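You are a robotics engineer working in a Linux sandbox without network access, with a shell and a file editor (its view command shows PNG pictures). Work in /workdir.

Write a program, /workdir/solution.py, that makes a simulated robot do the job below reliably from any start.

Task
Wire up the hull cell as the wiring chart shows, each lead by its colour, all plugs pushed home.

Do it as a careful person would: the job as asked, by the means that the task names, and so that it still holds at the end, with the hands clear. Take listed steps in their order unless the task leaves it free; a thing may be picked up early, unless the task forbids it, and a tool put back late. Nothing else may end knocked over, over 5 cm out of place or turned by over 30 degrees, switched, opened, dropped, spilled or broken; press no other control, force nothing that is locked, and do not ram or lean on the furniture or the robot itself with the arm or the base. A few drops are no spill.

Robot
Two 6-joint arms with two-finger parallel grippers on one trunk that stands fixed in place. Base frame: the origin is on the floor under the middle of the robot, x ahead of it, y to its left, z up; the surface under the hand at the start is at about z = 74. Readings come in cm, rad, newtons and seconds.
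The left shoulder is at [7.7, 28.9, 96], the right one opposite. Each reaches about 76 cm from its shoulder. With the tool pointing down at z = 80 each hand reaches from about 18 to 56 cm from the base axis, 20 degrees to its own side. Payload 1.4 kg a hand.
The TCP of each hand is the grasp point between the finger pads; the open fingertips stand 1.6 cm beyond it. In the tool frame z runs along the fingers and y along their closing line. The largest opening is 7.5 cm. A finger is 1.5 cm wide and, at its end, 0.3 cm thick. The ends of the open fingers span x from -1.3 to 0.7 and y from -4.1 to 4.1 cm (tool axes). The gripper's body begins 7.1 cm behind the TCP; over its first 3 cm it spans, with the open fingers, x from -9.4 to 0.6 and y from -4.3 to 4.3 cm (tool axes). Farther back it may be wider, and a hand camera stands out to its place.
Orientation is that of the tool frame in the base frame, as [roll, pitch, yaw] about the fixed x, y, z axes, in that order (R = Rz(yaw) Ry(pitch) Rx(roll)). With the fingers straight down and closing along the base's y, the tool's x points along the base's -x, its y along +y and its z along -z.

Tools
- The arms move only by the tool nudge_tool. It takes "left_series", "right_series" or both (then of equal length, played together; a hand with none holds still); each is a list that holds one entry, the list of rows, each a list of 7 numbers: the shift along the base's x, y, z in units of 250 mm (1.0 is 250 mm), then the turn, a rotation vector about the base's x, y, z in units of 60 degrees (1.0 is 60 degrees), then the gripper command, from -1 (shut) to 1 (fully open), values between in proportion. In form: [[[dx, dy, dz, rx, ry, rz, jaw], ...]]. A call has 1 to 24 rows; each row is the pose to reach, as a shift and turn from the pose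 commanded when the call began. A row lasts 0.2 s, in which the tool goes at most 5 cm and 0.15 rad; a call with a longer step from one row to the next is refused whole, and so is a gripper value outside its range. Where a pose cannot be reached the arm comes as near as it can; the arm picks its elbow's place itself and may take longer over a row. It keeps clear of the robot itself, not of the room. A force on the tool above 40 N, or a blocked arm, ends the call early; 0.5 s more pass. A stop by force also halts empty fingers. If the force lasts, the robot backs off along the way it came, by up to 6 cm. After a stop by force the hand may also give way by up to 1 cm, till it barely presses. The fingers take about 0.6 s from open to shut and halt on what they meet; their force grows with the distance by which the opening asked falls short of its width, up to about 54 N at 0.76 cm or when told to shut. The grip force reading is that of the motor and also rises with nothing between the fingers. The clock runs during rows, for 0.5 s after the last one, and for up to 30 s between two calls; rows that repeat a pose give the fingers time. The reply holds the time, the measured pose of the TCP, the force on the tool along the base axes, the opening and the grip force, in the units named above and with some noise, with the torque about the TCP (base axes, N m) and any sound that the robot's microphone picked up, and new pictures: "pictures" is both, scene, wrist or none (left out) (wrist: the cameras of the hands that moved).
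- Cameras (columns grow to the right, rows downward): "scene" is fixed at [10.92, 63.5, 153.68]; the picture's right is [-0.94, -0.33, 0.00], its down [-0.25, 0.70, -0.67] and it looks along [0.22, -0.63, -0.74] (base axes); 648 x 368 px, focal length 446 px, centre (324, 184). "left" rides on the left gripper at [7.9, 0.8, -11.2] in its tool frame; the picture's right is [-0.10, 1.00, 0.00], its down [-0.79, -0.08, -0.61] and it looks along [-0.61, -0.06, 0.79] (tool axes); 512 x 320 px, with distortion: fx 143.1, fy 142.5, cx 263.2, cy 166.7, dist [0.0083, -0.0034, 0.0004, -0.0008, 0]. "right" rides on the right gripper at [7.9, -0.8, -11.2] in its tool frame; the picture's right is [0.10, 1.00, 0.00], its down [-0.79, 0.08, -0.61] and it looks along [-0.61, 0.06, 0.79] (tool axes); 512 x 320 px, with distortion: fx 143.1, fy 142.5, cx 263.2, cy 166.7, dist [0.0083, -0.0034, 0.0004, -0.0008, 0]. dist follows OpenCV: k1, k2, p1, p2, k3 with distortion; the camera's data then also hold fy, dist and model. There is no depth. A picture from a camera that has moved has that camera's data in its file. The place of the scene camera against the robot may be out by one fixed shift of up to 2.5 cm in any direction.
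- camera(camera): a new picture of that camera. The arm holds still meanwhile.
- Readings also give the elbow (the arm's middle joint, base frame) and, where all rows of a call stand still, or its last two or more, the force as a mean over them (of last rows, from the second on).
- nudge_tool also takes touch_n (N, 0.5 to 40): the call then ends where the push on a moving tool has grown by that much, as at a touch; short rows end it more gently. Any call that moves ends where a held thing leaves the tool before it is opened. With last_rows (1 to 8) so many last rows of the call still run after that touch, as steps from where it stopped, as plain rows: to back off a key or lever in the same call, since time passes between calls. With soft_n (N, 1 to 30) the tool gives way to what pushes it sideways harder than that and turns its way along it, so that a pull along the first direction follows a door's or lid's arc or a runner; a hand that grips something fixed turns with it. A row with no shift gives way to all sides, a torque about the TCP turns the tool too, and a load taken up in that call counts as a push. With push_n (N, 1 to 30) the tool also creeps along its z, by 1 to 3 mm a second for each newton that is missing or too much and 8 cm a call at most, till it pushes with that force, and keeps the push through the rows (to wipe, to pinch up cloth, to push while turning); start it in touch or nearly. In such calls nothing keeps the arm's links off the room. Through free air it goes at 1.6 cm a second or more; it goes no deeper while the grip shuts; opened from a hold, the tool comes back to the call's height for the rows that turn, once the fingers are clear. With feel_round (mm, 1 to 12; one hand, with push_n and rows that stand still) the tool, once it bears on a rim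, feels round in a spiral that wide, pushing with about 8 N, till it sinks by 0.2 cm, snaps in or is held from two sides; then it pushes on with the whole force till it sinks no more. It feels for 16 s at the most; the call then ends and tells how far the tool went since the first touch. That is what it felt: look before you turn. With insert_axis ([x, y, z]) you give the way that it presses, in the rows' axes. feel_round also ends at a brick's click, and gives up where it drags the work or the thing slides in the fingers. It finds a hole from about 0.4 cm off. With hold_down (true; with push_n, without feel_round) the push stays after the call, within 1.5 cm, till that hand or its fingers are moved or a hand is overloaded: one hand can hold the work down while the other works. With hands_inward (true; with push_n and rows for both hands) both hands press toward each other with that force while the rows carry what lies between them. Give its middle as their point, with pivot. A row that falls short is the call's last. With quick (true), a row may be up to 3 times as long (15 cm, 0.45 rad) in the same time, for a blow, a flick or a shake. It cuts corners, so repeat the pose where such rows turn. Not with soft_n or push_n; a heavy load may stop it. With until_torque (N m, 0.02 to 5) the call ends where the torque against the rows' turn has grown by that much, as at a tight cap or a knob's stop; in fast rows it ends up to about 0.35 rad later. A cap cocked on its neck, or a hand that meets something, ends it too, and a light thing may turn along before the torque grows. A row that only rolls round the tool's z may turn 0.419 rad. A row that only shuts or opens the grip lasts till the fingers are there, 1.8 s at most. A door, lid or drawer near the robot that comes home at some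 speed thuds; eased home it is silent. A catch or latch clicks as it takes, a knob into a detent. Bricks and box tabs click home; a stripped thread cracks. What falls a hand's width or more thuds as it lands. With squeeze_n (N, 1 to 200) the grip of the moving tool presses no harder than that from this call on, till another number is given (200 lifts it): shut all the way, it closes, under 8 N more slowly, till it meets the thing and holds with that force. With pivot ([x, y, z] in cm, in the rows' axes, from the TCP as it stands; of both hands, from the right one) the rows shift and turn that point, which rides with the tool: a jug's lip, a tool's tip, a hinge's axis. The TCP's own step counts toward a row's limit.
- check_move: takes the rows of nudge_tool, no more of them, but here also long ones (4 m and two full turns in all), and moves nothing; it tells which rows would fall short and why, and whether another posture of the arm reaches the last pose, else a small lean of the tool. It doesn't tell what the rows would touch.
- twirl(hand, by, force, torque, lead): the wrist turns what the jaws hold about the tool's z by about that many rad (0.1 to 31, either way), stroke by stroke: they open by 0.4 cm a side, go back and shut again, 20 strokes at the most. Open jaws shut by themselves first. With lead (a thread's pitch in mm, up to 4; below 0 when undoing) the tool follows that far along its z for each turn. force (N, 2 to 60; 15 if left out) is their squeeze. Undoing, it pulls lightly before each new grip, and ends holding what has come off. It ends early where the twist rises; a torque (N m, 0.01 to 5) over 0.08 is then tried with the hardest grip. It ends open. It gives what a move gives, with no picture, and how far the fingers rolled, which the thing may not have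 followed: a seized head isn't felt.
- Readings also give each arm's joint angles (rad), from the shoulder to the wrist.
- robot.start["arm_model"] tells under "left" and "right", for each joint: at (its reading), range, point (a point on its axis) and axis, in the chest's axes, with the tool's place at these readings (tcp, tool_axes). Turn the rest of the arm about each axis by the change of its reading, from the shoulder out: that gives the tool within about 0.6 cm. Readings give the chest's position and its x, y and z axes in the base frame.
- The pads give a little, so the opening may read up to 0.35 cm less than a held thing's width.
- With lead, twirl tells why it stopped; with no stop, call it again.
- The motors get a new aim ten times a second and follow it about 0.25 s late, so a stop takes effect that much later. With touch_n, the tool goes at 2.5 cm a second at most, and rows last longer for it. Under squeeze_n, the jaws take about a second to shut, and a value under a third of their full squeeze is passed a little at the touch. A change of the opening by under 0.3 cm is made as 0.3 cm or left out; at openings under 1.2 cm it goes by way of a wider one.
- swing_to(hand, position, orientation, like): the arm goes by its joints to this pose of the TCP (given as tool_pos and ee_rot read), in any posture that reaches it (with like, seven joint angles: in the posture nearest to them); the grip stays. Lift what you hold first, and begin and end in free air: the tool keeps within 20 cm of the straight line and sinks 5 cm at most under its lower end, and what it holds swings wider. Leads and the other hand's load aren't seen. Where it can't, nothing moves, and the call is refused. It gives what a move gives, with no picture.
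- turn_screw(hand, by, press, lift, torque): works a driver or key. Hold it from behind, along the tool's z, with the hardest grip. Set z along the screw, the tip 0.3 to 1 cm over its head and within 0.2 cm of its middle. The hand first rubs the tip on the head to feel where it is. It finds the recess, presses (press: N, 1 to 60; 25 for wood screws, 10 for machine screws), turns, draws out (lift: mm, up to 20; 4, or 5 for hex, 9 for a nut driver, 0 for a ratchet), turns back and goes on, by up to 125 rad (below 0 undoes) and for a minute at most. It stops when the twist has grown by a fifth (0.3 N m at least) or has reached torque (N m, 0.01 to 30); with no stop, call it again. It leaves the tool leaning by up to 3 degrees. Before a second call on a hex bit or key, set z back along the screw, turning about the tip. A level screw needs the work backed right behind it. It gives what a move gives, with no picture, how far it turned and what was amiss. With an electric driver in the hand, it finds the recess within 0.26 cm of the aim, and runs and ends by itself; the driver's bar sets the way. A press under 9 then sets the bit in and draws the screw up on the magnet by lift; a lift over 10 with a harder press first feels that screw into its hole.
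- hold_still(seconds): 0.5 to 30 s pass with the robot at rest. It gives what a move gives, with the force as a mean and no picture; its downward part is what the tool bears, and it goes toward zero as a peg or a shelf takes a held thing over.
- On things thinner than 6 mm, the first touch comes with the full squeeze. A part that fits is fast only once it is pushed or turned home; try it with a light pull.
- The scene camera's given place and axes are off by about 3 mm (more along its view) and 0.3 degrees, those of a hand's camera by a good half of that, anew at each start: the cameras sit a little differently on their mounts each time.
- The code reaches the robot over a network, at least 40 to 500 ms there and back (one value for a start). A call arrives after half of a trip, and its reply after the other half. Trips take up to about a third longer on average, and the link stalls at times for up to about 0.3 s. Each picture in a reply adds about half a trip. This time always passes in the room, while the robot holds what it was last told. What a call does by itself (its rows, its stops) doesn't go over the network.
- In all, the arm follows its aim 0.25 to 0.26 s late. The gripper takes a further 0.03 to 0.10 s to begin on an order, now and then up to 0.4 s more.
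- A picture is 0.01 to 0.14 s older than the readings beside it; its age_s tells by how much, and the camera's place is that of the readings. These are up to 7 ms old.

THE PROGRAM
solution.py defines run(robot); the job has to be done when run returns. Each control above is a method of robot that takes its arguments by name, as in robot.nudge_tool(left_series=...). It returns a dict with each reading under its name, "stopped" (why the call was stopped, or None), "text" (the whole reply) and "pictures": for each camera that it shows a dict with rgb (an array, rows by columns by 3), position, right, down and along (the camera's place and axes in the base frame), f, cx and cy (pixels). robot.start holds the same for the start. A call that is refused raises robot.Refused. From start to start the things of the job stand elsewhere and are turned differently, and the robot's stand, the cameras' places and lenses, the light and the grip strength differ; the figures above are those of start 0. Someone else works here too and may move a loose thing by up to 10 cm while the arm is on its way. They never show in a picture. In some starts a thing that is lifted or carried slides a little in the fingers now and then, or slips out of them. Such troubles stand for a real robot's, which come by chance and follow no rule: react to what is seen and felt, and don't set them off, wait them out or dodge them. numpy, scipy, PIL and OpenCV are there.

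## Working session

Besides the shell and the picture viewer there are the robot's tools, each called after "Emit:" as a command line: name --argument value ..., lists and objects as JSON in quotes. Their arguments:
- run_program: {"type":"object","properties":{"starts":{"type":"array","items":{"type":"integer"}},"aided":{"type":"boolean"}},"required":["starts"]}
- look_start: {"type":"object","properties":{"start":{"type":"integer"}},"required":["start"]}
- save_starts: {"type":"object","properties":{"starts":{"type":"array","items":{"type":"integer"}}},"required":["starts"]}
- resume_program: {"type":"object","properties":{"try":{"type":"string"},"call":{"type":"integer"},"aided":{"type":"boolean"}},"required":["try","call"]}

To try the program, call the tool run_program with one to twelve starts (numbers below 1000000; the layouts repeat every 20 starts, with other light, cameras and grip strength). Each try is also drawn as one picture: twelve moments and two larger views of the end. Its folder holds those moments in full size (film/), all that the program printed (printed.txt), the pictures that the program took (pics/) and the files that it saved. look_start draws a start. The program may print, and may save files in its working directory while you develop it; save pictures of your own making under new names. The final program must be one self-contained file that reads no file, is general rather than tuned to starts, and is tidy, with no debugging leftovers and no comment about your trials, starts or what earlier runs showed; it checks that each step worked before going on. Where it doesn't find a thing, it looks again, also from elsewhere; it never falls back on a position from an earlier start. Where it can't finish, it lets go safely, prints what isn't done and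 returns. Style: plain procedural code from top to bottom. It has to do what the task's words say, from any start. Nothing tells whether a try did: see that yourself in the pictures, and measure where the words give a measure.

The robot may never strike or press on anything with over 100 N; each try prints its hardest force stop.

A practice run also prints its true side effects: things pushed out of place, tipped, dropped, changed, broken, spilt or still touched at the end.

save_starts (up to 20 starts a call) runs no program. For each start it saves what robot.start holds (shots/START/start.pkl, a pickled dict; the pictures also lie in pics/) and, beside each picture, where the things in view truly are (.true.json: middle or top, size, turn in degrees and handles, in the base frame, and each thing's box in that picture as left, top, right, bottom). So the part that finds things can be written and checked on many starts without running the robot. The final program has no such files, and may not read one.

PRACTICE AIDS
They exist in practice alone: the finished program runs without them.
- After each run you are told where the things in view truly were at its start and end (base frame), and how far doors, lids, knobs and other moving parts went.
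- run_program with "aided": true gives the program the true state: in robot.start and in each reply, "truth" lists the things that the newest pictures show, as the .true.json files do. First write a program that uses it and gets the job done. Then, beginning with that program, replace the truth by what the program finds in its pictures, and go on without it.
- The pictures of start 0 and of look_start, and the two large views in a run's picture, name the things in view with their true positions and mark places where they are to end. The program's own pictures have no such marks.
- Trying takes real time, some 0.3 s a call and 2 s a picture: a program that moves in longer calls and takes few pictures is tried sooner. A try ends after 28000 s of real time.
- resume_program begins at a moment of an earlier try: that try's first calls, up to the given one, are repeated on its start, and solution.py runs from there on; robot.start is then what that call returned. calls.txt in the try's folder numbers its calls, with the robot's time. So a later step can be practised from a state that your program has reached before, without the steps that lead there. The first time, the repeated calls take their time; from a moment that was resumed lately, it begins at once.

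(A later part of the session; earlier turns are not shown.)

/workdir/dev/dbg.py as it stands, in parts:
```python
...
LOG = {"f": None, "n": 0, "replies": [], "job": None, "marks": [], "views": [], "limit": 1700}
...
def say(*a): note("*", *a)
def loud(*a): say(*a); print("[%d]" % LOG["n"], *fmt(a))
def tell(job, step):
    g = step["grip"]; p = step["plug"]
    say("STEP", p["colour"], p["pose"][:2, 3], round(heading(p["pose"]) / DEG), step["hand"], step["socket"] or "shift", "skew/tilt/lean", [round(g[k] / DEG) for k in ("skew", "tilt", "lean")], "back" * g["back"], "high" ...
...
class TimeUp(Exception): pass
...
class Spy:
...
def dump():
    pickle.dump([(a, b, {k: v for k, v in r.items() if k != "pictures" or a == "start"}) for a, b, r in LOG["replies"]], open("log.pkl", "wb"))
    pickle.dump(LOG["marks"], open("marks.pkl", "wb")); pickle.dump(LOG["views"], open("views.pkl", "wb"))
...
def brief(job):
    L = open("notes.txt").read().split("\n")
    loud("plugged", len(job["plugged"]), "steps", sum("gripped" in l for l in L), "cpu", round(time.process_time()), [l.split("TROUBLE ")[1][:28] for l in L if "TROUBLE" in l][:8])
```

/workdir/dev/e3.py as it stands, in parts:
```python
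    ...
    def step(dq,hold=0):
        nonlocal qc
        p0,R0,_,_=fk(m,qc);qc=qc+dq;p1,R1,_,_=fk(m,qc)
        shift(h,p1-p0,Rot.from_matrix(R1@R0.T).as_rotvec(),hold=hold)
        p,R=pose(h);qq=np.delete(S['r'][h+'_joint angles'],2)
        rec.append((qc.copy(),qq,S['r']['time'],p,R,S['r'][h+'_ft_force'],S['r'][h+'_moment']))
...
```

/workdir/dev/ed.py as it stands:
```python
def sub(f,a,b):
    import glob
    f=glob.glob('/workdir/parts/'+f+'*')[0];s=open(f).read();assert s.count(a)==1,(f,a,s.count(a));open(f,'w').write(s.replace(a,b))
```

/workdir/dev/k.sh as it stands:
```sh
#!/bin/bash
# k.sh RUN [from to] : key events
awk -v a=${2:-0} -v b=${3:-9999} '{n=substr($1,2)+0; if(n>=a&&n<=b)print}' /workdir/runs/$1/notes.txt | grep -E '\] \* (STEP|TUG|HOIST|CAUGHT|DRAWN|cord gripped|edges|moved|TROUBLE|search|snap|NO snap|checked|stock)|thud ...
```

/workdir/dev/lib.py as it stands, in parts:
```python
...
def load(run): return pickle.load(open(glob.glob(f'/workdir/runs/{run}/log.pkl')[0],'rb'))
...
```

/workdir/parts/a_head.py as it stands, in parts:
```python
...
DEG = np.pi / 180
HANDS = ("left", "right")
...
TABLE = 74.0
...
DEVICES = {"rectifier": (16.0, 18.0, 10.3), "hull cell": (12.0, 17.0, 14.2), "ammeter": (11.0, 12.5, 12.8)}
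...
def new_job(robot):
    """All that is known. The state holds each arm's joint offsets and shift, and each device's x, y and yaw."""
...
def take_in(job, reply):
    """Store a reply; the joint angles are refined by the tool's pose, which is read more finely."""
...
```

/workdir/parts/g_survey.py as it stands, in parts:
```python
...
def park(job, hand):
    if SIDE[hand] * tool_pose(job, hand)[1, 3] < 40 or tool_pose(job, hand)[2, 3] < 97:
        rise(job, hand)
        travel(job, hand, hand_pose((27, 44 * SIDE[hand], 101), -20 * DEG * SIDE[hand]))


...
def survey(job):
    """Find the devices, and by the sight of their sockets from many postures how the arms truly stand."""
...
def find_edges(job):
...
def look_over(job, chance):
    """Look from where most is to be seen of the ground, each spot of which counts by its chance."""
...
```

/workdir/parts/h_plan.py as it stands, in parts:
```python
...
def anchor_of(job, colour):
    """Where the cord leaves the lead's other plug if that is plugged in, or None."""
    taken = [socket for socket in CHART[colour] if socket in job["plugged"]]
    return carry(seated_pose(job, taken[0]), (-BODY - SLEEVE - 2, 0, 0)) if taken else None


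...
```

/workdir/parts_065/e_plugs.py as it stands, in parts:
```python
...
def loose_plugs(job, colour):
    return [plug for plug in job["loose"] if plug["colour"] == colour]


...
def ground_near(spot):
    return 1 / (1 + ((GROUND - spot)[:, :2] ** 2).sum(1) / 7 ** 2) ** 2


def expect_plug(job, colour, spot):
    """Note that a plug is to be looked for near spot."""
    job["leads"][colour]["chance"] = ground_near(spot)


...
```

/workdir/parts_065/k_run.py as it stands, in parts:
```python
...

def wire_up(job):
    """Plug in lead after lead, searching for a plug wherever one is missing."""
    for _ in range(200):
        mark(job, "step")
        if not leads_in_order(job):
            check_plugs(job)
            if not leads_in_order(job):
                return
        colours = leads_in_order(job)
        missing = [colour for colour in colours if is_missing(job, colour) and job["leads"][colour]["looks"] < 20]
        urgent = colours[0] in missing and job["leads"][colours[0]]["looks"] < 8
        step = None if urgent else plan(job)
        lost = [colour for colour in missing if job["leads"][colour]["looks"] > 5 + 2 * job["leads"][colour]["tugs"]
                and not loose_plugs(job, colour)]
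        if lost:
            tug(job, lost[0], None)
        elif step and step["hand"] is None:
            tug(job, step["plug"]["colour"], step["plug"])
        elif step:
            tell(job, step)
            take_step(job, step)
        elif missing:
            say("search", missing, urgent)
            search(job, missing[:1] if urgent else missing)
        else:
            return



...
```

```bash
cd /workdir; cat > dev/e78.py <<'EOF'
from ed import sub
sub('k_run.py','''def wire_up(job):''','''def unsure_partners(job, step):
    """The other plug of a lead that the step begins, if cords have been moved since it was looked at; as a list."""
    colour = step["plug"]["colour"]
    others = loose_plugs(job, colour) if step["socket"] and anchor_of(job, colour) is None else []
    return [plug for plug in others if plug is not step["plug"] and not plug.get("checked")
            and all(plug["view"] is not view for view in job["views"])]


def wire_up(job):''')
sub('k_run.py','''        elif step:
            tell(job, step)
''','''        elif step and unsure_partners(job, step):
            partner = unsure_partners(job, step)[0]
            partner["checked"] = True
            look_over(job, ground_near(partner["pose"][:3, 3]))
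            say("partner", partner["colour"], partner["pose"][:2, 3], [p["pose"][:2, 3].round().tolist() for p in loose_plugs(job, partner["colour"])])
        elif step:
            tell(job, step)
''')
EOF
PYTHONPATH=dev:$PYTHONPATH python dev/e78.py
cat > dev/x15.py <<'EOF'
import os
def begin(robot):
    class R: pass
    fake = R(); fake.start = pickle.load(open("/workdir/shots/144/start.pkl", "rb"))
    job = new_job(fake); job["robot"] = Spy(robot); LOG["job"] = job
    take_in(job, robot.start)
    for h, a in job["arms"].items(): a.update(aim=a["joints"], opening=robot.start[h + "_finger_gap"], stopped=True)
    job["state"][18:] = [54.9, 21.15, 9 * DEG, 53.3, 0.46, 2 * DEG, 56.57, -17.86, 9 * DEG]
    job["covariance"][18:, 18:] = np.diag(np.tile([0.5, 0.5, 2 * DEG], 3) ** 2)
    job["found"] = set(DEVICES); job["plugged"] = {"HEAT", "HEATER", "MINUS"}
    if os.path.exists("/workdir/tmp/s144.pkl"):
        job["state"], job["covariance"], job["edges"], mounts = pickle.load(open("/workdir/tmp/s144.pkl", "rb"))
        for h in HANDS: job["arms"][h]["mount"] = mounts[h]
        find_edges(job)
    else:
        park(job, "left"); survey(job); find_edges(job)
        pickle.dump((job["state"], job["covariance"], job["edges"], {h: job["arms"][h]["mount"] for h in HANDS}), open("s144.pkl", "wb"))
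    job["span"] = (-27.5, 30.7); job["order"] = ["blue", "black", "yellow", "red"]
    expect_plug(job, "black", np.array([41, -17, TABLE]))
    job["leads"]["black"]["looks"] = 6
    return job
_mark = mark
def mark(job, name):
    _mark(job, name)
    if name == "step" and ("CATHODE" in job["plugged"] or job["reply"]["time"] > 1000): raise TimeUp()
def run(robot):
    try: wire_up(begin(robot))
    except TimeUp: loud("time is up")
    except Exception: loud(traceback.format_exc()[-900:])
    finally: dump(); brief(LOG["job"])
EOF
./mk.sh x15
```

```text
(no output)
```

Emit:
resume_program --try "065_start144" --call 237

```text
start 144: the program ran to its end; ended at 1006 s after 170 calls; force stops 1, the hardest at 48 N; side effects: none; picture: runs/067_start144/film.png
truly, at the start (base frame, cm): red lead middle [29.8, 2.4, 74.3]; red plug middle [31.4, 30.1, 74.7], turned 61.0 degrees; red plug middle [28.1, -25.2, 74.7], turned 94.0 degrees; yellow lead middle [38.3, -7.0, 74.3]; yellow plug middle [40.3, 12.6, 74.7], turned 117.0 degrees; yellow plug middle [36.5, -26.6, 74.7], turned 94.0 degrees; black lead middle [42.0, 7.0, 74.3]; black plug middle [42.2, 30.7, 74.7], turned 71.0 degrees; black plug middle [41.7, -16.7, 74.7], turned 83.0 degrees; blue lead middle [45.2, -4.1, 74.3]; blue plug middle [48.7, 19.4, 74.7], turned 86.0 degrees; blue plug middle [41.9, -27.5, 74.7], turned 84.0 degrees; hull cell middle [59.0, 0.7, 81.1], turned -88.0 degrees; ammeter middle [62.0, -17.0, 80.4], turned -81.0 degrees; rectifier middle [62.8, 22.4, 79.1], turned -81.0 degrees; green specimen middle [43.5, 46.0, 75.2], turned 58.0 degrees
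truly, at the end (base frame, cm): red lead middle [30.5, 2.4, 74.3]; red plug middle [31.8, 30.1, 74.7], turned 79.0 degrees; red plug middle [28.4, -25.2, 74.7], turned 83.0 degrees; yellow lead middle [48.1, -15.1, 77.4]; yellow plug middle [51.9, -5.1, 78.2], turned 92.0 degrees; yellow plug middle [54.8, -15.2, 78.2], turned 99.0 degrees; black lead middle [31.1, 25.6, 73.1]; black plug middle [52.8, 26.4, 78.2], turned 80.0 degrees; black plug middle [20.1, 25.8, 57.1], turned -143.0 degrees; blue lead middle [41.0, 10.8, 75.9]; blue plug middle [53.7, 21.0, 78.2], turned -65.0 degrees; blue plug middle [51.7, 0.4, 78.2], turned -151.0 degrees; green specimen middle [43.5, 46.0, 75.2], turned 58.0 degrees; green specimen middle [50.5, 46.0, 75.2], turned -53.0 degrees; black specimen middle [43.5, 52.0, 75.2], turned -90.0 degrees; red specimen middle [50.5, 52.0, 75.2], turned 95.0 degrees
[170] time is up
[170] plugged 5 steps 4 cpu 32 []
```

```bash
cd /workdir && cp sol_065.py solution.py && ls && ls runs | tail -20 && dev/k.sh 067_start144 | tail -80
```

```text
__pycache__
dev
final.py
mk.sh
parts
parts_035
parts_042
parts_043
parts_044
parts_048
parts_049
parts_060
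parts_065
pics
runs
shots
sol_044.py
sol_049.py
sol_060.py
sol_065.py
solution.py
start0
tmp
060_start132
060_start133
060_start134
060_start135
061_start130
063_start130
064_start130
065_start130
065_start136
065_start137
065_start138
065_start139
065_start140
065_start141
065_start142
065_start143
065_start144
065_start145
065_start146
067_start144
[36] edges [np.float64(24.0), np.float64(-33.0)]
[39] TUG black [ 40. -18. 74.7] 0 None
[42] TUG black [ 40. -18. 74.7] 0 None
[45] TUG black [ 40. -18. 74.7] 0 None
[48] TUG black [ 40. -18. 74.7] 0 None
[48] search ['black', 'red'] True
[50] search ['black', 'red'] True
[54] TUG black [ 36. -30. 74.7] 0 None
[56] TUG black [ 36. -30. 74.7] 0 None
[59] TUG black [ 36. -30. 74.7] 0 None
[62] TUG black [ 36. -30. 74.7] 0 None
[62] STEP yellow [28.48 18.46] 133 right ANODE [0, 46, 0] clutter 0.01 HOIST cost 0.07 share 0.96 r 29
[66] STEP yellow [28.27 18.77] 133 right ANODE [-12, 46, 0] clutter 0.21 HOIST cost 2.12 share 0.97 r 19
[74] HOIST [30. 21. 74.] [ 31.28 23.71 115. ]
[91] snap True
[98] STEP yellow [30.97 17.09] 56 right OUT [0, 46, 0] clutter 0.19 cost 1.73 share 0.89 r 32
[103] STEP yellow [31.04 17.83] 57 right shift [0, 20, 0] high clutter 0.30 cost 5.05 share 0.98 r 20
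[119] STEP yellow [28.33 6.06] 66 right OUT [0, 46, 0] clutter 0.05 cost 0.49 share 0.92 r 22
[121] STEP yellow [28.39 6.07] 66 right shift [0, 0, 0] high clutter 0.23 cost 5.19 share 0.95 r 20
[138] STEP yellow [28.79 11.82] 69 right OUT [25, 46, 0] clutter 0.15 cost 2.34 share 0.95 r 21
[141] STEP yellow [28.72 11.86] 68 right OUT [0, 46, 0] clutter 0.37 cost 3.34 share 0.96 r 20
[164] snap True
```

```bash
cd /workdir && diff -r parts_065 parts; wc -l sol_065.py; cat final.py
```

```text
diff -r parts_065/i_tug.py parts/i_tug.py
80,81c80,84
< def cord_end(stretches, start):
<     """Where a plug that is not to be seen probably lies: beyond where its cord from start was last seen."""
---
> def cord_end(job, stretches, start):
>     """Where a plug that is not to be seen probably lies: beyond where its cord from start was last seen.
> 
>     Of a lead that is held fast, all the length that doesn't show is taken to lie there, or to hang off the table.
>     """
83c86,88
<     return carry(toward(last, start)["pose"], (-10, 0, 0))
---
>     anchor, length = tether(job, last["colour"])
>     rest = 10 if anchor is None else max(length - np.linalg.norm(last["pose"][:3, 3] - anchor), 10)
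>     return carry(toward(last, start)["pose"], (-rest, 0, 0))
160c165,166
<     for share in (0.25, 0.6):
---
>     tracing = [] if plug else [0.7, 0.5]    # these looks only follow the cord
>     for share in tracing + [0.25, 0.6]:
165,166c171,172
<         end = cord_end(stretches, start) if stretches and not plug else end
<         step = cord_step(job, stretches, end)
---
>         end = cord_end(job, stretches, start) if stretches and not plug else end
>         step = None if share in tracing else cord_step(job, stretches, end)
diff -r parts_065/k_run.py parts/k_run.py
93a94,101
> def unsure_partners(job, step):
>     """The other plug of a lead that the step begins, if cords have been moved since it was looked at; as a list."""
>     colour = step["plug"]["colour"]
>     others = loose_plugs(job, colour) if step["socket"] and anchor_of(job, colour) is None else []
>     return [plug for plug in others if plug is not step["plug"] and not plug.get("checked")
>             and all(plug["view"] is not view for view in job["views"])]
> 
> 
111a120,124
>         elif step and unsure_partners(job, step):
>             partner = unsure_partners(job, step)[0]
>             partner["checked"] = True
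>             look_over(job, ground_near(partner["pose"][:3, 3]))
>             say("partner", partner["colour"], partner["pose"][:2, 3], [p["pose"][:2, 3].round().tolist() for p in loose_plugs(job, partner["colour"])])
2131 sol_065.py
import glob,re,ast
src=''.join(open(f).read() for f in sorted(glob.glob('/workdir/parts/[a-y]_*.py')))
src=''.join(l for l in src.splitlines(True) if not re.match(r'\s+(note|say|mark|seen|tell)\(',l))
src=re.sub(r'\n+(# -{20,})',r'\n\n\n\1',src)
src=re.sub(r'\n{4,}',r'\n\n\n',src).rstrip('\n')+'\n'
open('/workdir/solution.py','w').write(src)
t=ast.parse(src)
# unused names
defs=[n.name for n in t.body if isinstance(n,ast.FunctionDef)]+[x.id for n in t.body if isinstance(n,ast.Assign) for x in n.targets if isinstance(x,ast.Name)]
used={n.id for n in ast.walk(t) if isinstance(n,ast.Name) and isinstance(n.ctx,ast.Load)}
print('unused',[d for d in defs if d not in used])
for f in t.body:
    if isinstance(f,ast.FunctionDef):
        st={n.id for n in ast.walk(f) if isinstance(n,ast.Name) and isinstance(n.ctx,ast.Store)}|{a.arg for a in f.args.args}
        ld={n.id for n in ast.walk(f) if isinstance(n,ast.Name) and isinstance(n.ctx,ast.Load)}
        if st-ld-{'_'}:print(f.name,'unused locals',st-ld-{'_'})
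import builtins
known=set(defs)|set(dir(builtins))|{'contextlib','functools','itertools','cv2','np','ndimage','block_diag','least_squares','Rotation','Trouble'}
stored={n.id for n in ast.walk(t) if isinstance(n,ast.Name) and isinstance(n.ctx,ast.Store)}|{n.arg for n in ast.walk(t) if isinstance(n,ast.arg)}|{n.name for n in ast.walk(t) if isinstance(n,(ast.FunctionDef,ast.ExceptHandler))}
print('undefined',used-known-stored)
L=src.split('\n');print(len(L),'lines; longest',max(map(len,L)),'over 120:',sum(len(l)>120 for l in L))
```

```bash
cd /workdir && cat parts/i_tug.py parts/k_run.py; cat mk.sh; ls dev | tr '\n' ' '
```

```text
# ---------------------------------------------------------------- drawing a plug out by its cord

def find_caught(job):
    """Note of each lead that runs under a device, whose feet hold it there, where its shorter end comes out."""
    for (plug, other), box in itertools.product(itertools.permutations(job["loose"], 2), device_boxes(job)):
        line = np.linspace(plug["pose"][:3, 3], other["pose"][:3, 3], 60)
        depth = box_distance(line + (0, 0, 4), box)
        if plug["colour"] == other["colour"] and depth.min() < -1.7 and 0 < depth.argmin() < 20:
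            spot = line[np.argmax(depth < 0)]
            job["leads"][plug["colour"]].update(caught=spot, long_end=np.linalg.norm(line[-1] - spot))
            say("CAUGHT", plug["colour"], job["leads"][plug["colour"]]["caught"], depth.min())


def draw_through(job, hand, goal):
    """Draw as much of a caught lead through as it takes to reach goal or, given None, all of its slack.

    Pulling steeply upward leaves the device standing.
    """
    colour, tool = job["arms"][hand]["held"]["colour"], tool_pose(job, hand)
    lead, (spot, length) = job["leads"][colour], tether(job, colour)
    if lead["caught"] is None or anchor_of(job, colour) is None:
        return
    length = length if goal is None else min(np.linalg.norm(goal[:3, 3] - spot), length)
    if length > lead["drawn"] + 1:
        nearest = min(DEVICES, key=lambda device: np.linalg.norm(device_pose(job["state"], device)[:3, 3] - spot))
        loosen_device(job, nearest, 1, 5 * DEG)
        way = np.array([-0.54, 0.1 * np.sign(tool[1, 3] - spot[1]), 0.83])
        slide(job, hand, pose(spot + (length + 3) * way, tool[:3, :3]))    # the arm gives by about 3 cm
        say("DRAWN", tool_pose(job, hand)[:3, 3], length, job["reply"][hand + "_ft_force"])
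        check_hold(job, hand)
        lead["drawn"] = length


def hanging_pose(job, hand, socket):
    """A pose of the hand from which the held lead hangs freely over a clear spot, a good way off the socket."""
    colour, shoulder = job["arms"][hand]["held"]["colour"], job["arms"][hand]["points"][0]

    def cost(frame):
        loops = sum(max(7 - loop_gap(job, other, frame), 0) for other in CHART if anchor_of(job, other) is not None)
        plugs = sum(max(9 - distance_between(frame, plug["pose"]), 0) for plug in foreign_plugs(job, colour))
        slack = abs(LEAD_LENGTH[colour] - 4 - distance_between(frame, seated_pose(job, socket)))
        under = any(is_under(job, frame, other) for other in SOCKETS)
        return loops + plugs + slack / 3 + abs(frame[0, 3] - 30) / 2 + 10 * under

    ys = np.arange(job["edges"][1] + 9, min(job["span"][1], 30), 3)
    frames = sorted((flat_pose(x, y, TABLE, 0) for x in (27, 30, 33) for y in ys), key=cost)
    for frame, tilt in itertools.product(frames, (90, 70, 110)):
        yaw = np.arctan2(*(frame[:3, 3] - shoulder)[1::-1])
        tool = hand_pose(carry(frame @ flat_pose(0, 0, 0, yaw), (3, 0, LEAD_LENGTH[colour] + 7)), yaw, tilt * DEG)
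        if can_stand(job, hand, [tool], 2 * HALF):
            return tool, frame[:3, 3]
    raise Trouble("there is no room to lift the lead")


def hoist(job, hand, socket):
    """Lift the held plug till the lead's other plug leaves the table; on the way to the socket it is let down again."""
    with contextlib.suppress(Trouble):    # the other plug can still be drawn out by its cord
        tool, spot = hanging_pose(job, hand, socket)
        say("HOIST", spot, tool[:3, 3])
        travel(job, hand, tool)
        take_in(job, job["robot"].hold_still(seconds=2))
        colour = job["arms"][hand]["held"]["colour"]
        expect_plug(job, colour, spot)
        job["loose"] = foreign_plugs(job, colour)
    check_hold(job, hand)


def toward(stretch, spot):
    """The stretch of cord, turned to point along the cord toward spot."""
    backward = carry(inverse(stretch["pose"]), spot)[0] < 0
    return dict(stretch, pose=stretch["pose"] @ flat_pose(0, 0, 0, np.pi * backward))


def other_end(job, colour, plug):
    """Where the lead's other end is, or else the middle of the table."""
    others = [other["pose"][:3, 3] for other in loose_plugs(job, colour) if other is not plug]
    return next(spot for spot in (anchor_of(job, colour), *others, np.array([35, 0, TABLE])) if spot is not None)


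def cord_end(job, stretches, start):
    """Where a plug that is not to be seen probably lies: beyond where its cord from start was last seen.

    Of a lead that is held fast, all the length that doesn't show is taken to lie there, or to hang off the table.
    """
    last = max(stretches, key=lambda stretch: np.linalg.norm(stretch["pose"][:3, 3] - start))
    anchor, length = tether(job, last["colour"])
    rest = 10 if anchor is None else max(length - np.linalg.norm(last["pose"][:3, 3] - anchor), 10)
    return carry(toward(last, start)["pose"], (-rest, 0, 0))


def cord_step(job, stretches, end):
    """The best way to take hold of the cord not far from its end; or None."""
    grips = [grip for grip in shifting_grips() if not (grip["skew"] or grip["high"]) and abs(grip["lean"]) < 20 * DEG]
    spots, steps = [plug["pose"][:3, 3] for plug in job["loose"]] + [end], []
    for stretch in sorted(stretches, key=lambda stretch: np.linalg.norm(stretch["pose"][:3, 3] - end)):
        tail, *gaps = (np.linalg.norm(stretch["pose"][:3, 3] - spot) for spot in [end] + spots)
        fresh = all(distance_between(stretch["pose"], step["plug"]["pose"]) > 1.4 for step in steps)
        if tail < 32 and min(gaps) > 5.5 and fresh:
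            choices = [choose_grip(job, hand, toward(stretch, end), grips, 1.5) for hand in HANDS]
            steps += [dict(step, cost=step["cost"] + tail / 3) for step in choices if step]
    return min(steps, key=lambda step: step["cost"], default=None)


def trailing(start, goal, end):
    """The pose in which the plug at end comes to lie when its cord is drawn from start to goal."""
    tail = np.linalg.norm(end - start)
    for spot in np.linspace(start, goal, 12):
        end = spot + (end - spot) * min(tail / np.linalg.norm(end - spot), 1)
    return flat_pose(*end[:2], TABLE + HALF, np.arctan2(*(end - goal)[1::-1]))


def cord_place(job, step, end):
    """The tool's pose to which the cord is to be drawn, and where that leaves its plug."""
    start, colour, places = step["plug"]["pose"][:3, 3], step["plug"]["colour"], []
    (anchor, length), tail, (near, right) = tether(job, colour), np.linalg.norm(end - start), job["edges"]
    xs, ys = np.arange(max(near + 5, 24), 49, 3), np.arange(right + 6, min(job["span"][1], 33), 3)
    for x, y in itertools.product(xs, ys):
        move = np.array([x - start[0], y - start[1], 0])
        frame, lying = shifted(step["plug"]["pose"], move), trailing(start, start + move, end)
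        slack = anchor is None or np.linalg.norm(start + move - anchor) < max(
            length - 6 - 1.3 * tail, np.linalg.norm(start - anchor))
        if slack and move @ (end - start) < 0 and np.linalg.norm(move) < 28 and np.linalg.norm(lying[:3, 3] - end) > 4:
            cost = abs(lying[0, 3] - 32) + max(right + 10 - lying[1, 3], lying[1, 3] - 33, 0) + np.linalg.norm(move) / 5
            cost += 3 * sum(is_under(job, place, socket) for place in (frame, lying) for socket in SOCKETS)
            places.append((cost + 3 * shove_risk(job, step["plug"], start + move, 1), frame, lying))
    grips = [dict(step["grip"], lean=share * step["grip"]["lean"], tilt=share * step["grip"]["tilt"])
             for share in (0, 0.5, 1)]
    for (_, frame, lying), grip in itertools.product(sorted(places, key=lambda place: place[0]), grips):
        tool = grasp_pose(frame, grip)[0]
        if can_stand(job, step["hand"], [tool, lifted(tool, 7)], step["grip"]["opening"], 1.5):
            return tool, lying
    raise Trouble("there is no room to draw the cord")


def draw_cord(job, step, end):
    """Grip the cord, draw it to a clear place and lay it down."""
    hand, grip, colour, frame = step["hand"], step["grip"], step["plug"]["colour"], step["plug"]["pose"]
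    hover(job, step)
    frames = [stretch["pose"] for stretch in cords_in(job, without_shadows(look(job, hand)), colour)]
    near = min(frames, key=lambda other: distance_between(other, frame), default=None)
    if near is None or distance_between(near, frame) > 3:
        raise Trouble("the cord isn't where it was")
    frame[:3, 3] -= near[:3, 1] * carry(inverse(near), frame[:3, 3])[1]
    (tool, held), (goal, lying) = grasp_pose(frame, grip), cord_place(job, step, end)
    travel(job, hand, lifted(tool, 5))
    settle(job, hand, lifted(tool, 2.8), 0.3)
    touch_down(job, hand, lifted(tool, -0.25))
    set_fingers(job, hand, 0)
    say("cord gripped", job["arms"][hand]["gap"], goal[:2, 3], lying[:2, 3])
    if job["arms"][hand]["gap"] < 0.08:
        raise Trouble("the fingers missed the cord")
    take_hold(job, hand, colour, held, 1.3 * np.linalg.norm(end - frame[:3, 3]))
    job["loose"] = [plug for plug in job["loose"]
                    if plug["colour"] != colour or np.linalg.norm(plug["pose"][:3, 3] - end) > 8]
    rise(job, hand, 80)
    put_down(job, hand, goal)
    expect_plug(job, colour, lying[:3, 3])


def tug(job, colour, plug):
    """Draw a plug into the open that can't be gripped where it lies or, given as None, can't be seen."""
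    job["leads"][colour]["tugs"] += 1
    start = other_end(job, colour, plug)
    end = plug["pose"][:3, 3] if plug else GROUND[job["leads"][colour]["chance"].argmax()]
    tracing = [] if plug else [0.7, 0.5]    # these looks only follow the cord
    for share in tracing + [0.25, 0.6]:
        look_over(job, ground_near(end + share * (start - end)))
        if not plug and not is_missing(job, colour):
            return
        stretches = [stretch for view in job["views"][-8:] for stretch in cords_in(job, view, colour)]
        end = cord_end(job, stretches, start) if stretches and not plug else end
        step = None if share in tracing else cord_step(job, stretches, end)
        say("TUG", colour, end, len(stretches), step and (step["hand"], step["plug"]["pose"][:2, 3], step["cost"]))
        if step:
            try:
                draw_cord(job, step, end)
            except Trouble as trouble:
                say("TROUBLE", trouble)
                job["misses"].append(step)
                free_hand(job, step)
            return


# ---------------------------------------------------------------- the job

def free_hand(job, step):
    """After a step that failed: lay down what the hand still holds, open it and lift it clear."""
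    hand, arm = step["hand"], job["arms"][step["hand"]]
    for attempt in range(4):
        try:
            tool = tool_pose(job, hand)
            if arm["held"] and attempt < 3 and clearance(tool, hand_points(2 * HALF), device_boxes(job)) < 4:
                slide(job, hand, shifted(tool, (-5, 0, 1)))
            if arm["held"] and arm["gap"] > 0.9 and attempt < 2:
                rise(job, hand, 82)
                put_down(job, hand, arm["held"]["from"] if attempt else place_for(job, step))
            if arm["held"]:
                expect_plug(job, arm["held"]["colour"], tool[:3, 3])
                arm["held"] = None
            if arm["opening"] < 3:
                set_fingers(job, hand, max(arm["gap"] + 1.5, 3.2))
            rise(job, hand)
            return
        except Trouble as trouble:
            print("While freeing the", hand, "hand:", trouble)


def take_step(job, step):
    hand, colour, socket = step["hand"], step["plug"]["colour"], None
    try:
        closer = go_to_plug(job, step)
        if closer is None:
            return
        step = dict(closer, hoist=step.get("hoist"))
        tell(job, step)
        place = None if step["socket"] else place_for(job, step)
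        pick(job, step)
        mark(job, "picked")
        draw_through(job, hand, place)
        socket = step["socket"]
        if socket:
            if step["hoist"]:
                hoist(job, hand, socket)
            plug_in(job, hand, socket)
            for plug in loose_plugs(job, colour):    # the cord has moved it
                forget(job, plug)
        else:
            job["leads"][colour]["shifts"] += 1
            put_down(job, hand, place)
    except Trouble as trouble:
        say("TROUBLE", trouble)
        job["misses"].append(dict(step, socket=socket))
        free_hand(job, step)


def check_plugs(job):
    """Look at the plugs in their sockets, and strike out those that are seen not to be there."""
    unseen, empty = set(job["plugged"]), []
    body = np.array(list(itertools.product((-1.3, -0.7, -0.1), (-0.3, 0.3), [0])))
    for (ahead, side), device in itertools.product(((-7, 0), (-9, 7), (-9, -7)), DEVICES):
        if unseen & set(sockets_of(device)):
            frame = device_pose(job["state"], device) @ pose((ahead, side, 14))
            view = look_from(job, hand_for(job, frame[1, 3]), hand_pose(frame[:3, 3], heading(frame), 5 * DEG))
            if view:
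                track_device(job, view, device)
                view = without_shadows(dict(view, covers=hand_covers(view)))
                for socket in sorted(unseen):
                    points = carry(seated_pose(job, socket), body)
                    tone = sample(view["tone"][SOCKETS[socket][1]], pixels_of(view, points)).mean()
                    note("check", socket, tone, in_sight(job, view, points, 32).all())
                    if tone > 0.6 and in_sight(job, view, points, 40).all():
                        unseen.remove(socket)
                    empty += [socket] * bool(tone < 0.4 and in_sight(job, view, points, 28).all())
    job["plugged"] -= {socket for socket in unseen if empty.count(socket) > 1}
    say("checked", unseen, empty)


def take_stock(job):
    """Find all plugs. The leads that lie nearest to the devices are to come first,
    so that cords are drawn over one another as little as may be."""
    find_edges(job)
    for _ in range(18):
        missing = [colour for colour in CHART if is_missing(job, colour)]
        if missing:
            search(job, missing)
    job["order"].sort(key=lambda colour: -np.mean([plug["pose"][0, 3] for plug in loose_plugs(job, colour)] or [50]))
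    ys = [plug["pose"][1, 3] for plug in job["loose"]] + [socket_pose(job["state"], socket)[1, 3] for socket in SOCKETS]
    xs = [plug["pose"][0, 3] for plug in job["loose"]]
    job["edges"] = [min(job["edges"][0], *xs, 30), min(job["edges"][1], *ys)]
    job["span"] = min(ys), max(ys)    # where the table is known to be free
    find_caught(job)
    for lead in job["leads"].values():
        lead["looks"] = 0
    say("stock", job["order"], len(job["stations"]), [(p["colour"], p["pose"][:2, 3].round().tolist()) for p in job["loose"]])


def unsure_partners(job, step):
    """The other plug of a lead that the step begins, if cords have been moved since it was looked at; as a list."""
    colour = step["plug"]["colour"]
    others = loose_plugs(job, colour) if step["socket"] and anchor_of(job, colour) is None else []
    return [plug for plug in others if plug is not step["plug"] and not plug.get("checked")
            and all(plug["view"] is not view for view in job["views"])]


def wire_up(job):
    """Plug in lead after lead, searching for a plug wherever one is missing."""
    for _ in range(200):
        mark(job, "step")
        if not leads_in_order(job):
            check_plugs(job)
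            if not leads_in_order(job):
                return
        colours = leads_in_order(job)
        missing = [colour for colour in colours if is_missing(job, colour) and job["leads"][colour]["looks"] < 20]
        urgent = colours[0] in missing and job["leads"][colours[0]]["looks"] < 8
        step = None if urgent else plan(job)
        lost = [colour for colour in missing if job["leads"][colour]["looks"] > 5 + 2 * job["leads"][colour]["tugs"]
                and not loose_plugs(job, colour)]
        if lost:
            tug(job, lost[0], None)
        elif step and step["hand"] is None:
            tug(job, step["plug"]["colour"], step["plug"])
        elif step and unsure_partners(job, step):
            partner = unsure_partners(job, step)[0]
            partner["checked"] = True
            look_over(job, ground_near(partner["pose"][:3, 3]))
            say("partner", partner["colour"], partner["pose"][:2, 3], [p["pose"][:2, 3].round().tolist() for p in loose_plugs(job, partner["colour"])])
        elif step:
            tell(job, step)
            take_step(job, step)
        elif missing:
            say("search", missing, urgent)
            search(job, missing[:1] if urgent else missing)
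        else:
            return



def run(robot):
    job = new_job(robot)
    try:
        survey(job)
        take_stock(job)
        wire_up(job)
    except Trouble as trouble:
        print("Had to stop:", trouble)
    for hand in HANDS:
        try:
            park(job, hand)
        except Trouble as trouble:
            print("The", hand, "hand is not parked:", trouble)
    for socket, (device, colour, _) in SOCKETS.items():
        if socket not in job["plugged"]:
            print("Not done: there is no", colour, "plug in", socket, "of the", device)
        elif socket in job["wedged"]:
            print("Not done: the", colour, "plug in", socket, "of the", device, "is not pushed home")
    if len(job["plugged"] - job["wedged"]) == len(SOCKETS):
        print("All leads are wired as the chart shows, and each plug has snapped home.")
#!/bin/bash
cd /workdir; cat parts/[a-y]_*.py dev/dbg.py dev/$1.py > solution.py; python -m py_compile solution.py
ba.py ba2.py ba3.py base.py c1.py c2.py dbg.py e1.py e2.py e3.py e4.py e40.py e41.py e42.py e5.py e50.py e51.py e52.py e70.py e71.py e72.py e73.py e74.py e75.py e76.py e77.py e78.py ed.py full.py h1.py h10.py h11.py h12.py h13.py h14.py h15.py h16.py h17.py h18.py h19.py h2.py h3.py h4.py h5.py h6.py h7.py h8.py h9.py ins.py k.sh kin.py lev.py lib.py m1.py m2.py m3.py m4.py m5.py m6.py m7.py m8.py mont.py n.sh p1.py p2.py p3.py r3.py r9.py reach.py s1.py s2.py s3.py s4.py s5.py sim1.py t1.py t10.py t11.py t12.py t13.py t14.py t15.py t16.py t17.py t18.py t19.py t2.py t20.py t21.py t22.py t23.py t24.py t25.py t26.py t27.py t28.py t29.py t3.py t30.py t31.py t4.py t40.py t41.py t5.py t6.py t7.py t8.py t9.py tr.py u1.py u2.py u3.py u4.py u5.py u6.py u7.py u8.py u9.py v1.py v2.py v3.py v4.py views.py vis.py x1.py x10.py x11.py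 x12.py x13.py x14.py x15.py x2.py x3.py x4.py x5.py x6.py x7.py x8.py x9.py 
```

```bash
cd /workdir && cat dev/x15* parts/x15* 2>/dev/null; ls runs/067_start144; head -60 runs/067_start144/notes.txt; cat runs/067_start144/printed.txt | tail
```

```text
import os
def begin(robot):
    class R: pass
    fake = R(); fake.start = pickle.load(open("/workdir/shots/144/start.pkl", "rb"))
    job = new_job(fake); job["robot"] = Spy(robot); LOG["job"] = job
    take_in(job, robot.start)
    for h, a in job["arms"].items(): a.update(aim=a["joints"], opening=robot.start[h + "_finger_gap"], stopped=True)
    job["state"][18:] = [54.9, 21.15, 9 * DEG, 53.3, 0.46, 2 * DEG, 56.57, -17.86, 9 * DEG]
    job["covariance"][18:, 18:] = np.diag(np.tile([0.5, 0.5, 2 * DEG], 3) ** 2)
    job["found"] = set(DEVICES); job["plugged"] = {"HEAT", "HEATER", "MINUS"}
    if os.path.exists("/workdir/tmp/s144.pkl"):
        job["state"], job["covariance"], job["edges"], mounts = pickle.load(open("/workdir/tmp/s144.pkl", "rb"))
        for h in HANDS: job["arms"][h]["mount"] = mounts[h]
        find_edges(job)
    else:
        park(job, "left"); survey(job); find_edges(job)
        pickle.dump((job["state"], job["covariance"], job["edges"], {h: job["arms"][h]["mount"] for h in HANDS}), open("s144.pkl", "wb"))
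    job["span"] = (-27.5, 30.7); job["order"] = ["blue", "black", "yellow", "red"]
    expect_plug(job, "black", np.array([41, -17, TABLE]))
    job["leads"]["black"]["looks"] = 6
    return job
_mark = mark
def mark(job, name):
    _mark(job, name)
    if name == "step" and ("CATHODE" in job["plugged"] or job["reply"]["time"] > 1000): raise TimeUp()
def run(robot):
    try: wire_up(begin(robot))
    except TimeUp: loud("time is up")
    except Exception: loud(traceback.format_exc()[-900:])
    finally: dump(); brief(LOG["job"])
calls.txt
film
film.png
log.pkl
marks.pkl
notes.txt
pics
printed.txt
s144.pkl
solution.py
views.pkl
[1]     l 13 t 594.40 [48.29, 25.67, 84.43] F [0.6, 0.4, -0.4] gap 3.01 0.20  
[1] * AIM left [ -5.51  15.35  -5.9  -13.76 -11.55  -8.45]
[2]     l 18 t 598.80 [26.78, 44.02, 100.84] F [-2.4, -2.6, -2.0] gap 3.01 0.00  
[2] lag left [ -7.04   9.7  -10.1    5.49   8.21 -12.87]
[3]     l 18 t 603.30 [29.86, 11.93, 93.78] F [1.7, 1.2, -0.3] gap 7.49 0.10  
[3] lag left [ 1.83  8.91 -9.48 -8.69  7.86  0.69]
[4] search rectifier 0.49
[4] search hull cell 0.35
[4] search ammeter 0.11
[4] absorb ['HEAT', 'CATHODE', 'HEATER'] [0.4 0.6 0.6]
[5]     l 13 t 607.40 [30.73, -10.02, 93.2] F [-1.6, 5.6, -1.2] gap 7.49 0.00  
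[5] lag left [  1.38  15.09 -15.81   8.07 -14.25  -2.28]
[6] search rectifier 0.62
[6] search hull cell 0.25
[6] search ammeter -0.09
[6] absorb ['HEAT', 'PLUS', 'CATHODE', 'HEATER'] [1.7 1.1 0.2 0.2]
[7]     l 7 t 610.20 [31.69, 0.17, 95.49] F [2.2, -5.5, 0.8] gap 7.49 0.00  
[7] lag left [ -5.8  -11.91   7.15   7.96 -10.26 -10.75]
[8] search rectifier 0.71
[8] search hull cell 0.22
[8] search ammeter -0.03
[8] absorb ['MINUS', 'HEAT', 'PLUS', 'CATHODE', 'HEATER'] [0.3 0.6 0.4 0.3 0.9]
[9]     l 11 t 613.80 [33.62, 16.01, 93.64] F [2.4, -3.2, 0.8] gap 7.49 0.10  
[9] lag left [ -4.72 -11.44  10.06   6.36   9.49   3.67]
[10] search rectifier 0.47
[10] search hull cell 0.73
[10] search ammeter 0.69
[10] absorb ['MINUS', 'HEAT', 'CATHODE', 'HEATER', 'ANODE', 'OUT', 'IN'] [0.2 0.7 0.3 0.6 0.8 0.2 0.2]
[11]     l 10 t 617.30 [34.61, 13.95, 84.3] F [-0.6, -0.9, 3.2] gap 7.49 0.10  
[11] lag left [-3.91 11.51  3.3  -2.02 -8.45 -7.34]
[12] search rectifier 0.71
[12] search hull cell 0.39
[12] search ammeter -0.08
[12] absorb ['MINUS', 'HEAT', 'PLUS', 'CATHODE', 'HEATER'] [0.9 1.1 1.4 0.2 0.8]
[13]     l 12 t 621.20 [34.49, -5.88, 84.12] F [-2.6, 7.8, -0.3] gap 7.49 0.00  
[13] lag left [  0.11  15.48 -17.    11.33   4.13   6.12]
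[14] search rectifier 0.72
[14] search hull cell 0.66
[14] search ammeter 0.55
[14] absorb ['HEAT', 'PLUS', 'CATHODE', 'HEATER', 'ANODE', 'IN'] [1.5 0.6 0.2 1.  0.3 0.5]
[15]     l 11 t 624.90 [31.82, -13.58, 87.29] F [-6.0, 8.0, -0.9] gap 7.49 0.00  
[15] lag left [ -3.6   13.   -13.62  10.66 -10.27  -8.83]
[16] search rectifier 0.08
[16] search hull cell 0.24
[16] search ammeter 0.60
[16] absorb ['ANODE', 'OUT', 'IN'] [0.5 0.2 0.4]
[16] mount -0.17 [np.float64(-0.17484329706169316), np.float64(-0.16866042373266873), np.float64(-0.16976063384580667), np.float64(-0.1725862915794703), np.float64(-0.16641025592638406), np.float64(-0.18258534375023258), np.float64(-0.1771590632066189)]
[17]     l 24 t 631.10 [27.87, 32.02, 97.79] F [-6.4, -3.0, -4.8] gap 7.49 0.00  
[18]     l 7 t 633.30 [27.11, 43.3, 100.43] F [-2.7, -1.9, -1.9] gap 7.49 0.00  
[18] lag left [ -5.65   8.91 -10.3    5.64   9.7  -12.5 ]
[19]     r 13 t 636.70 [25.87, -43.48, 100.34] F [-0.4, 0.6, -0.6] gap 2.99 0.10  
[19] * AIM right [ -2.54  -9.04   6.03 -11.16  -8.16   0.7 ]
[20]     r 18 t 641.20 [29.8, -12.12, 93.51] F [-1.7, -4.0, -1.1] gap 7.50 0.00  
[20] lag right [  3.93   4.57 -13.74  -9.16   8.69  10.71]
[21] search rectifier 0.57
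[21] search hull cell 0.64
[21] search ammeter 0.18
[21] absorb ['HEAT', 'PLUS', 'CATHODE', 'HEATER', 'ANODE'] [1.4 1.1 1.3 0.6 1. ]
[22]     r 12 t 645.00 [31.64, 9.0, 91.94] F [-0.4, -3.4, -0.8] gap 7.50 0.00  
[22] lag right [  2.82  10.16  -6.42   4.47 -14.17  -1.01]
[170] time is up
[170] plugged 5 steps 4 cpu 32 []
```

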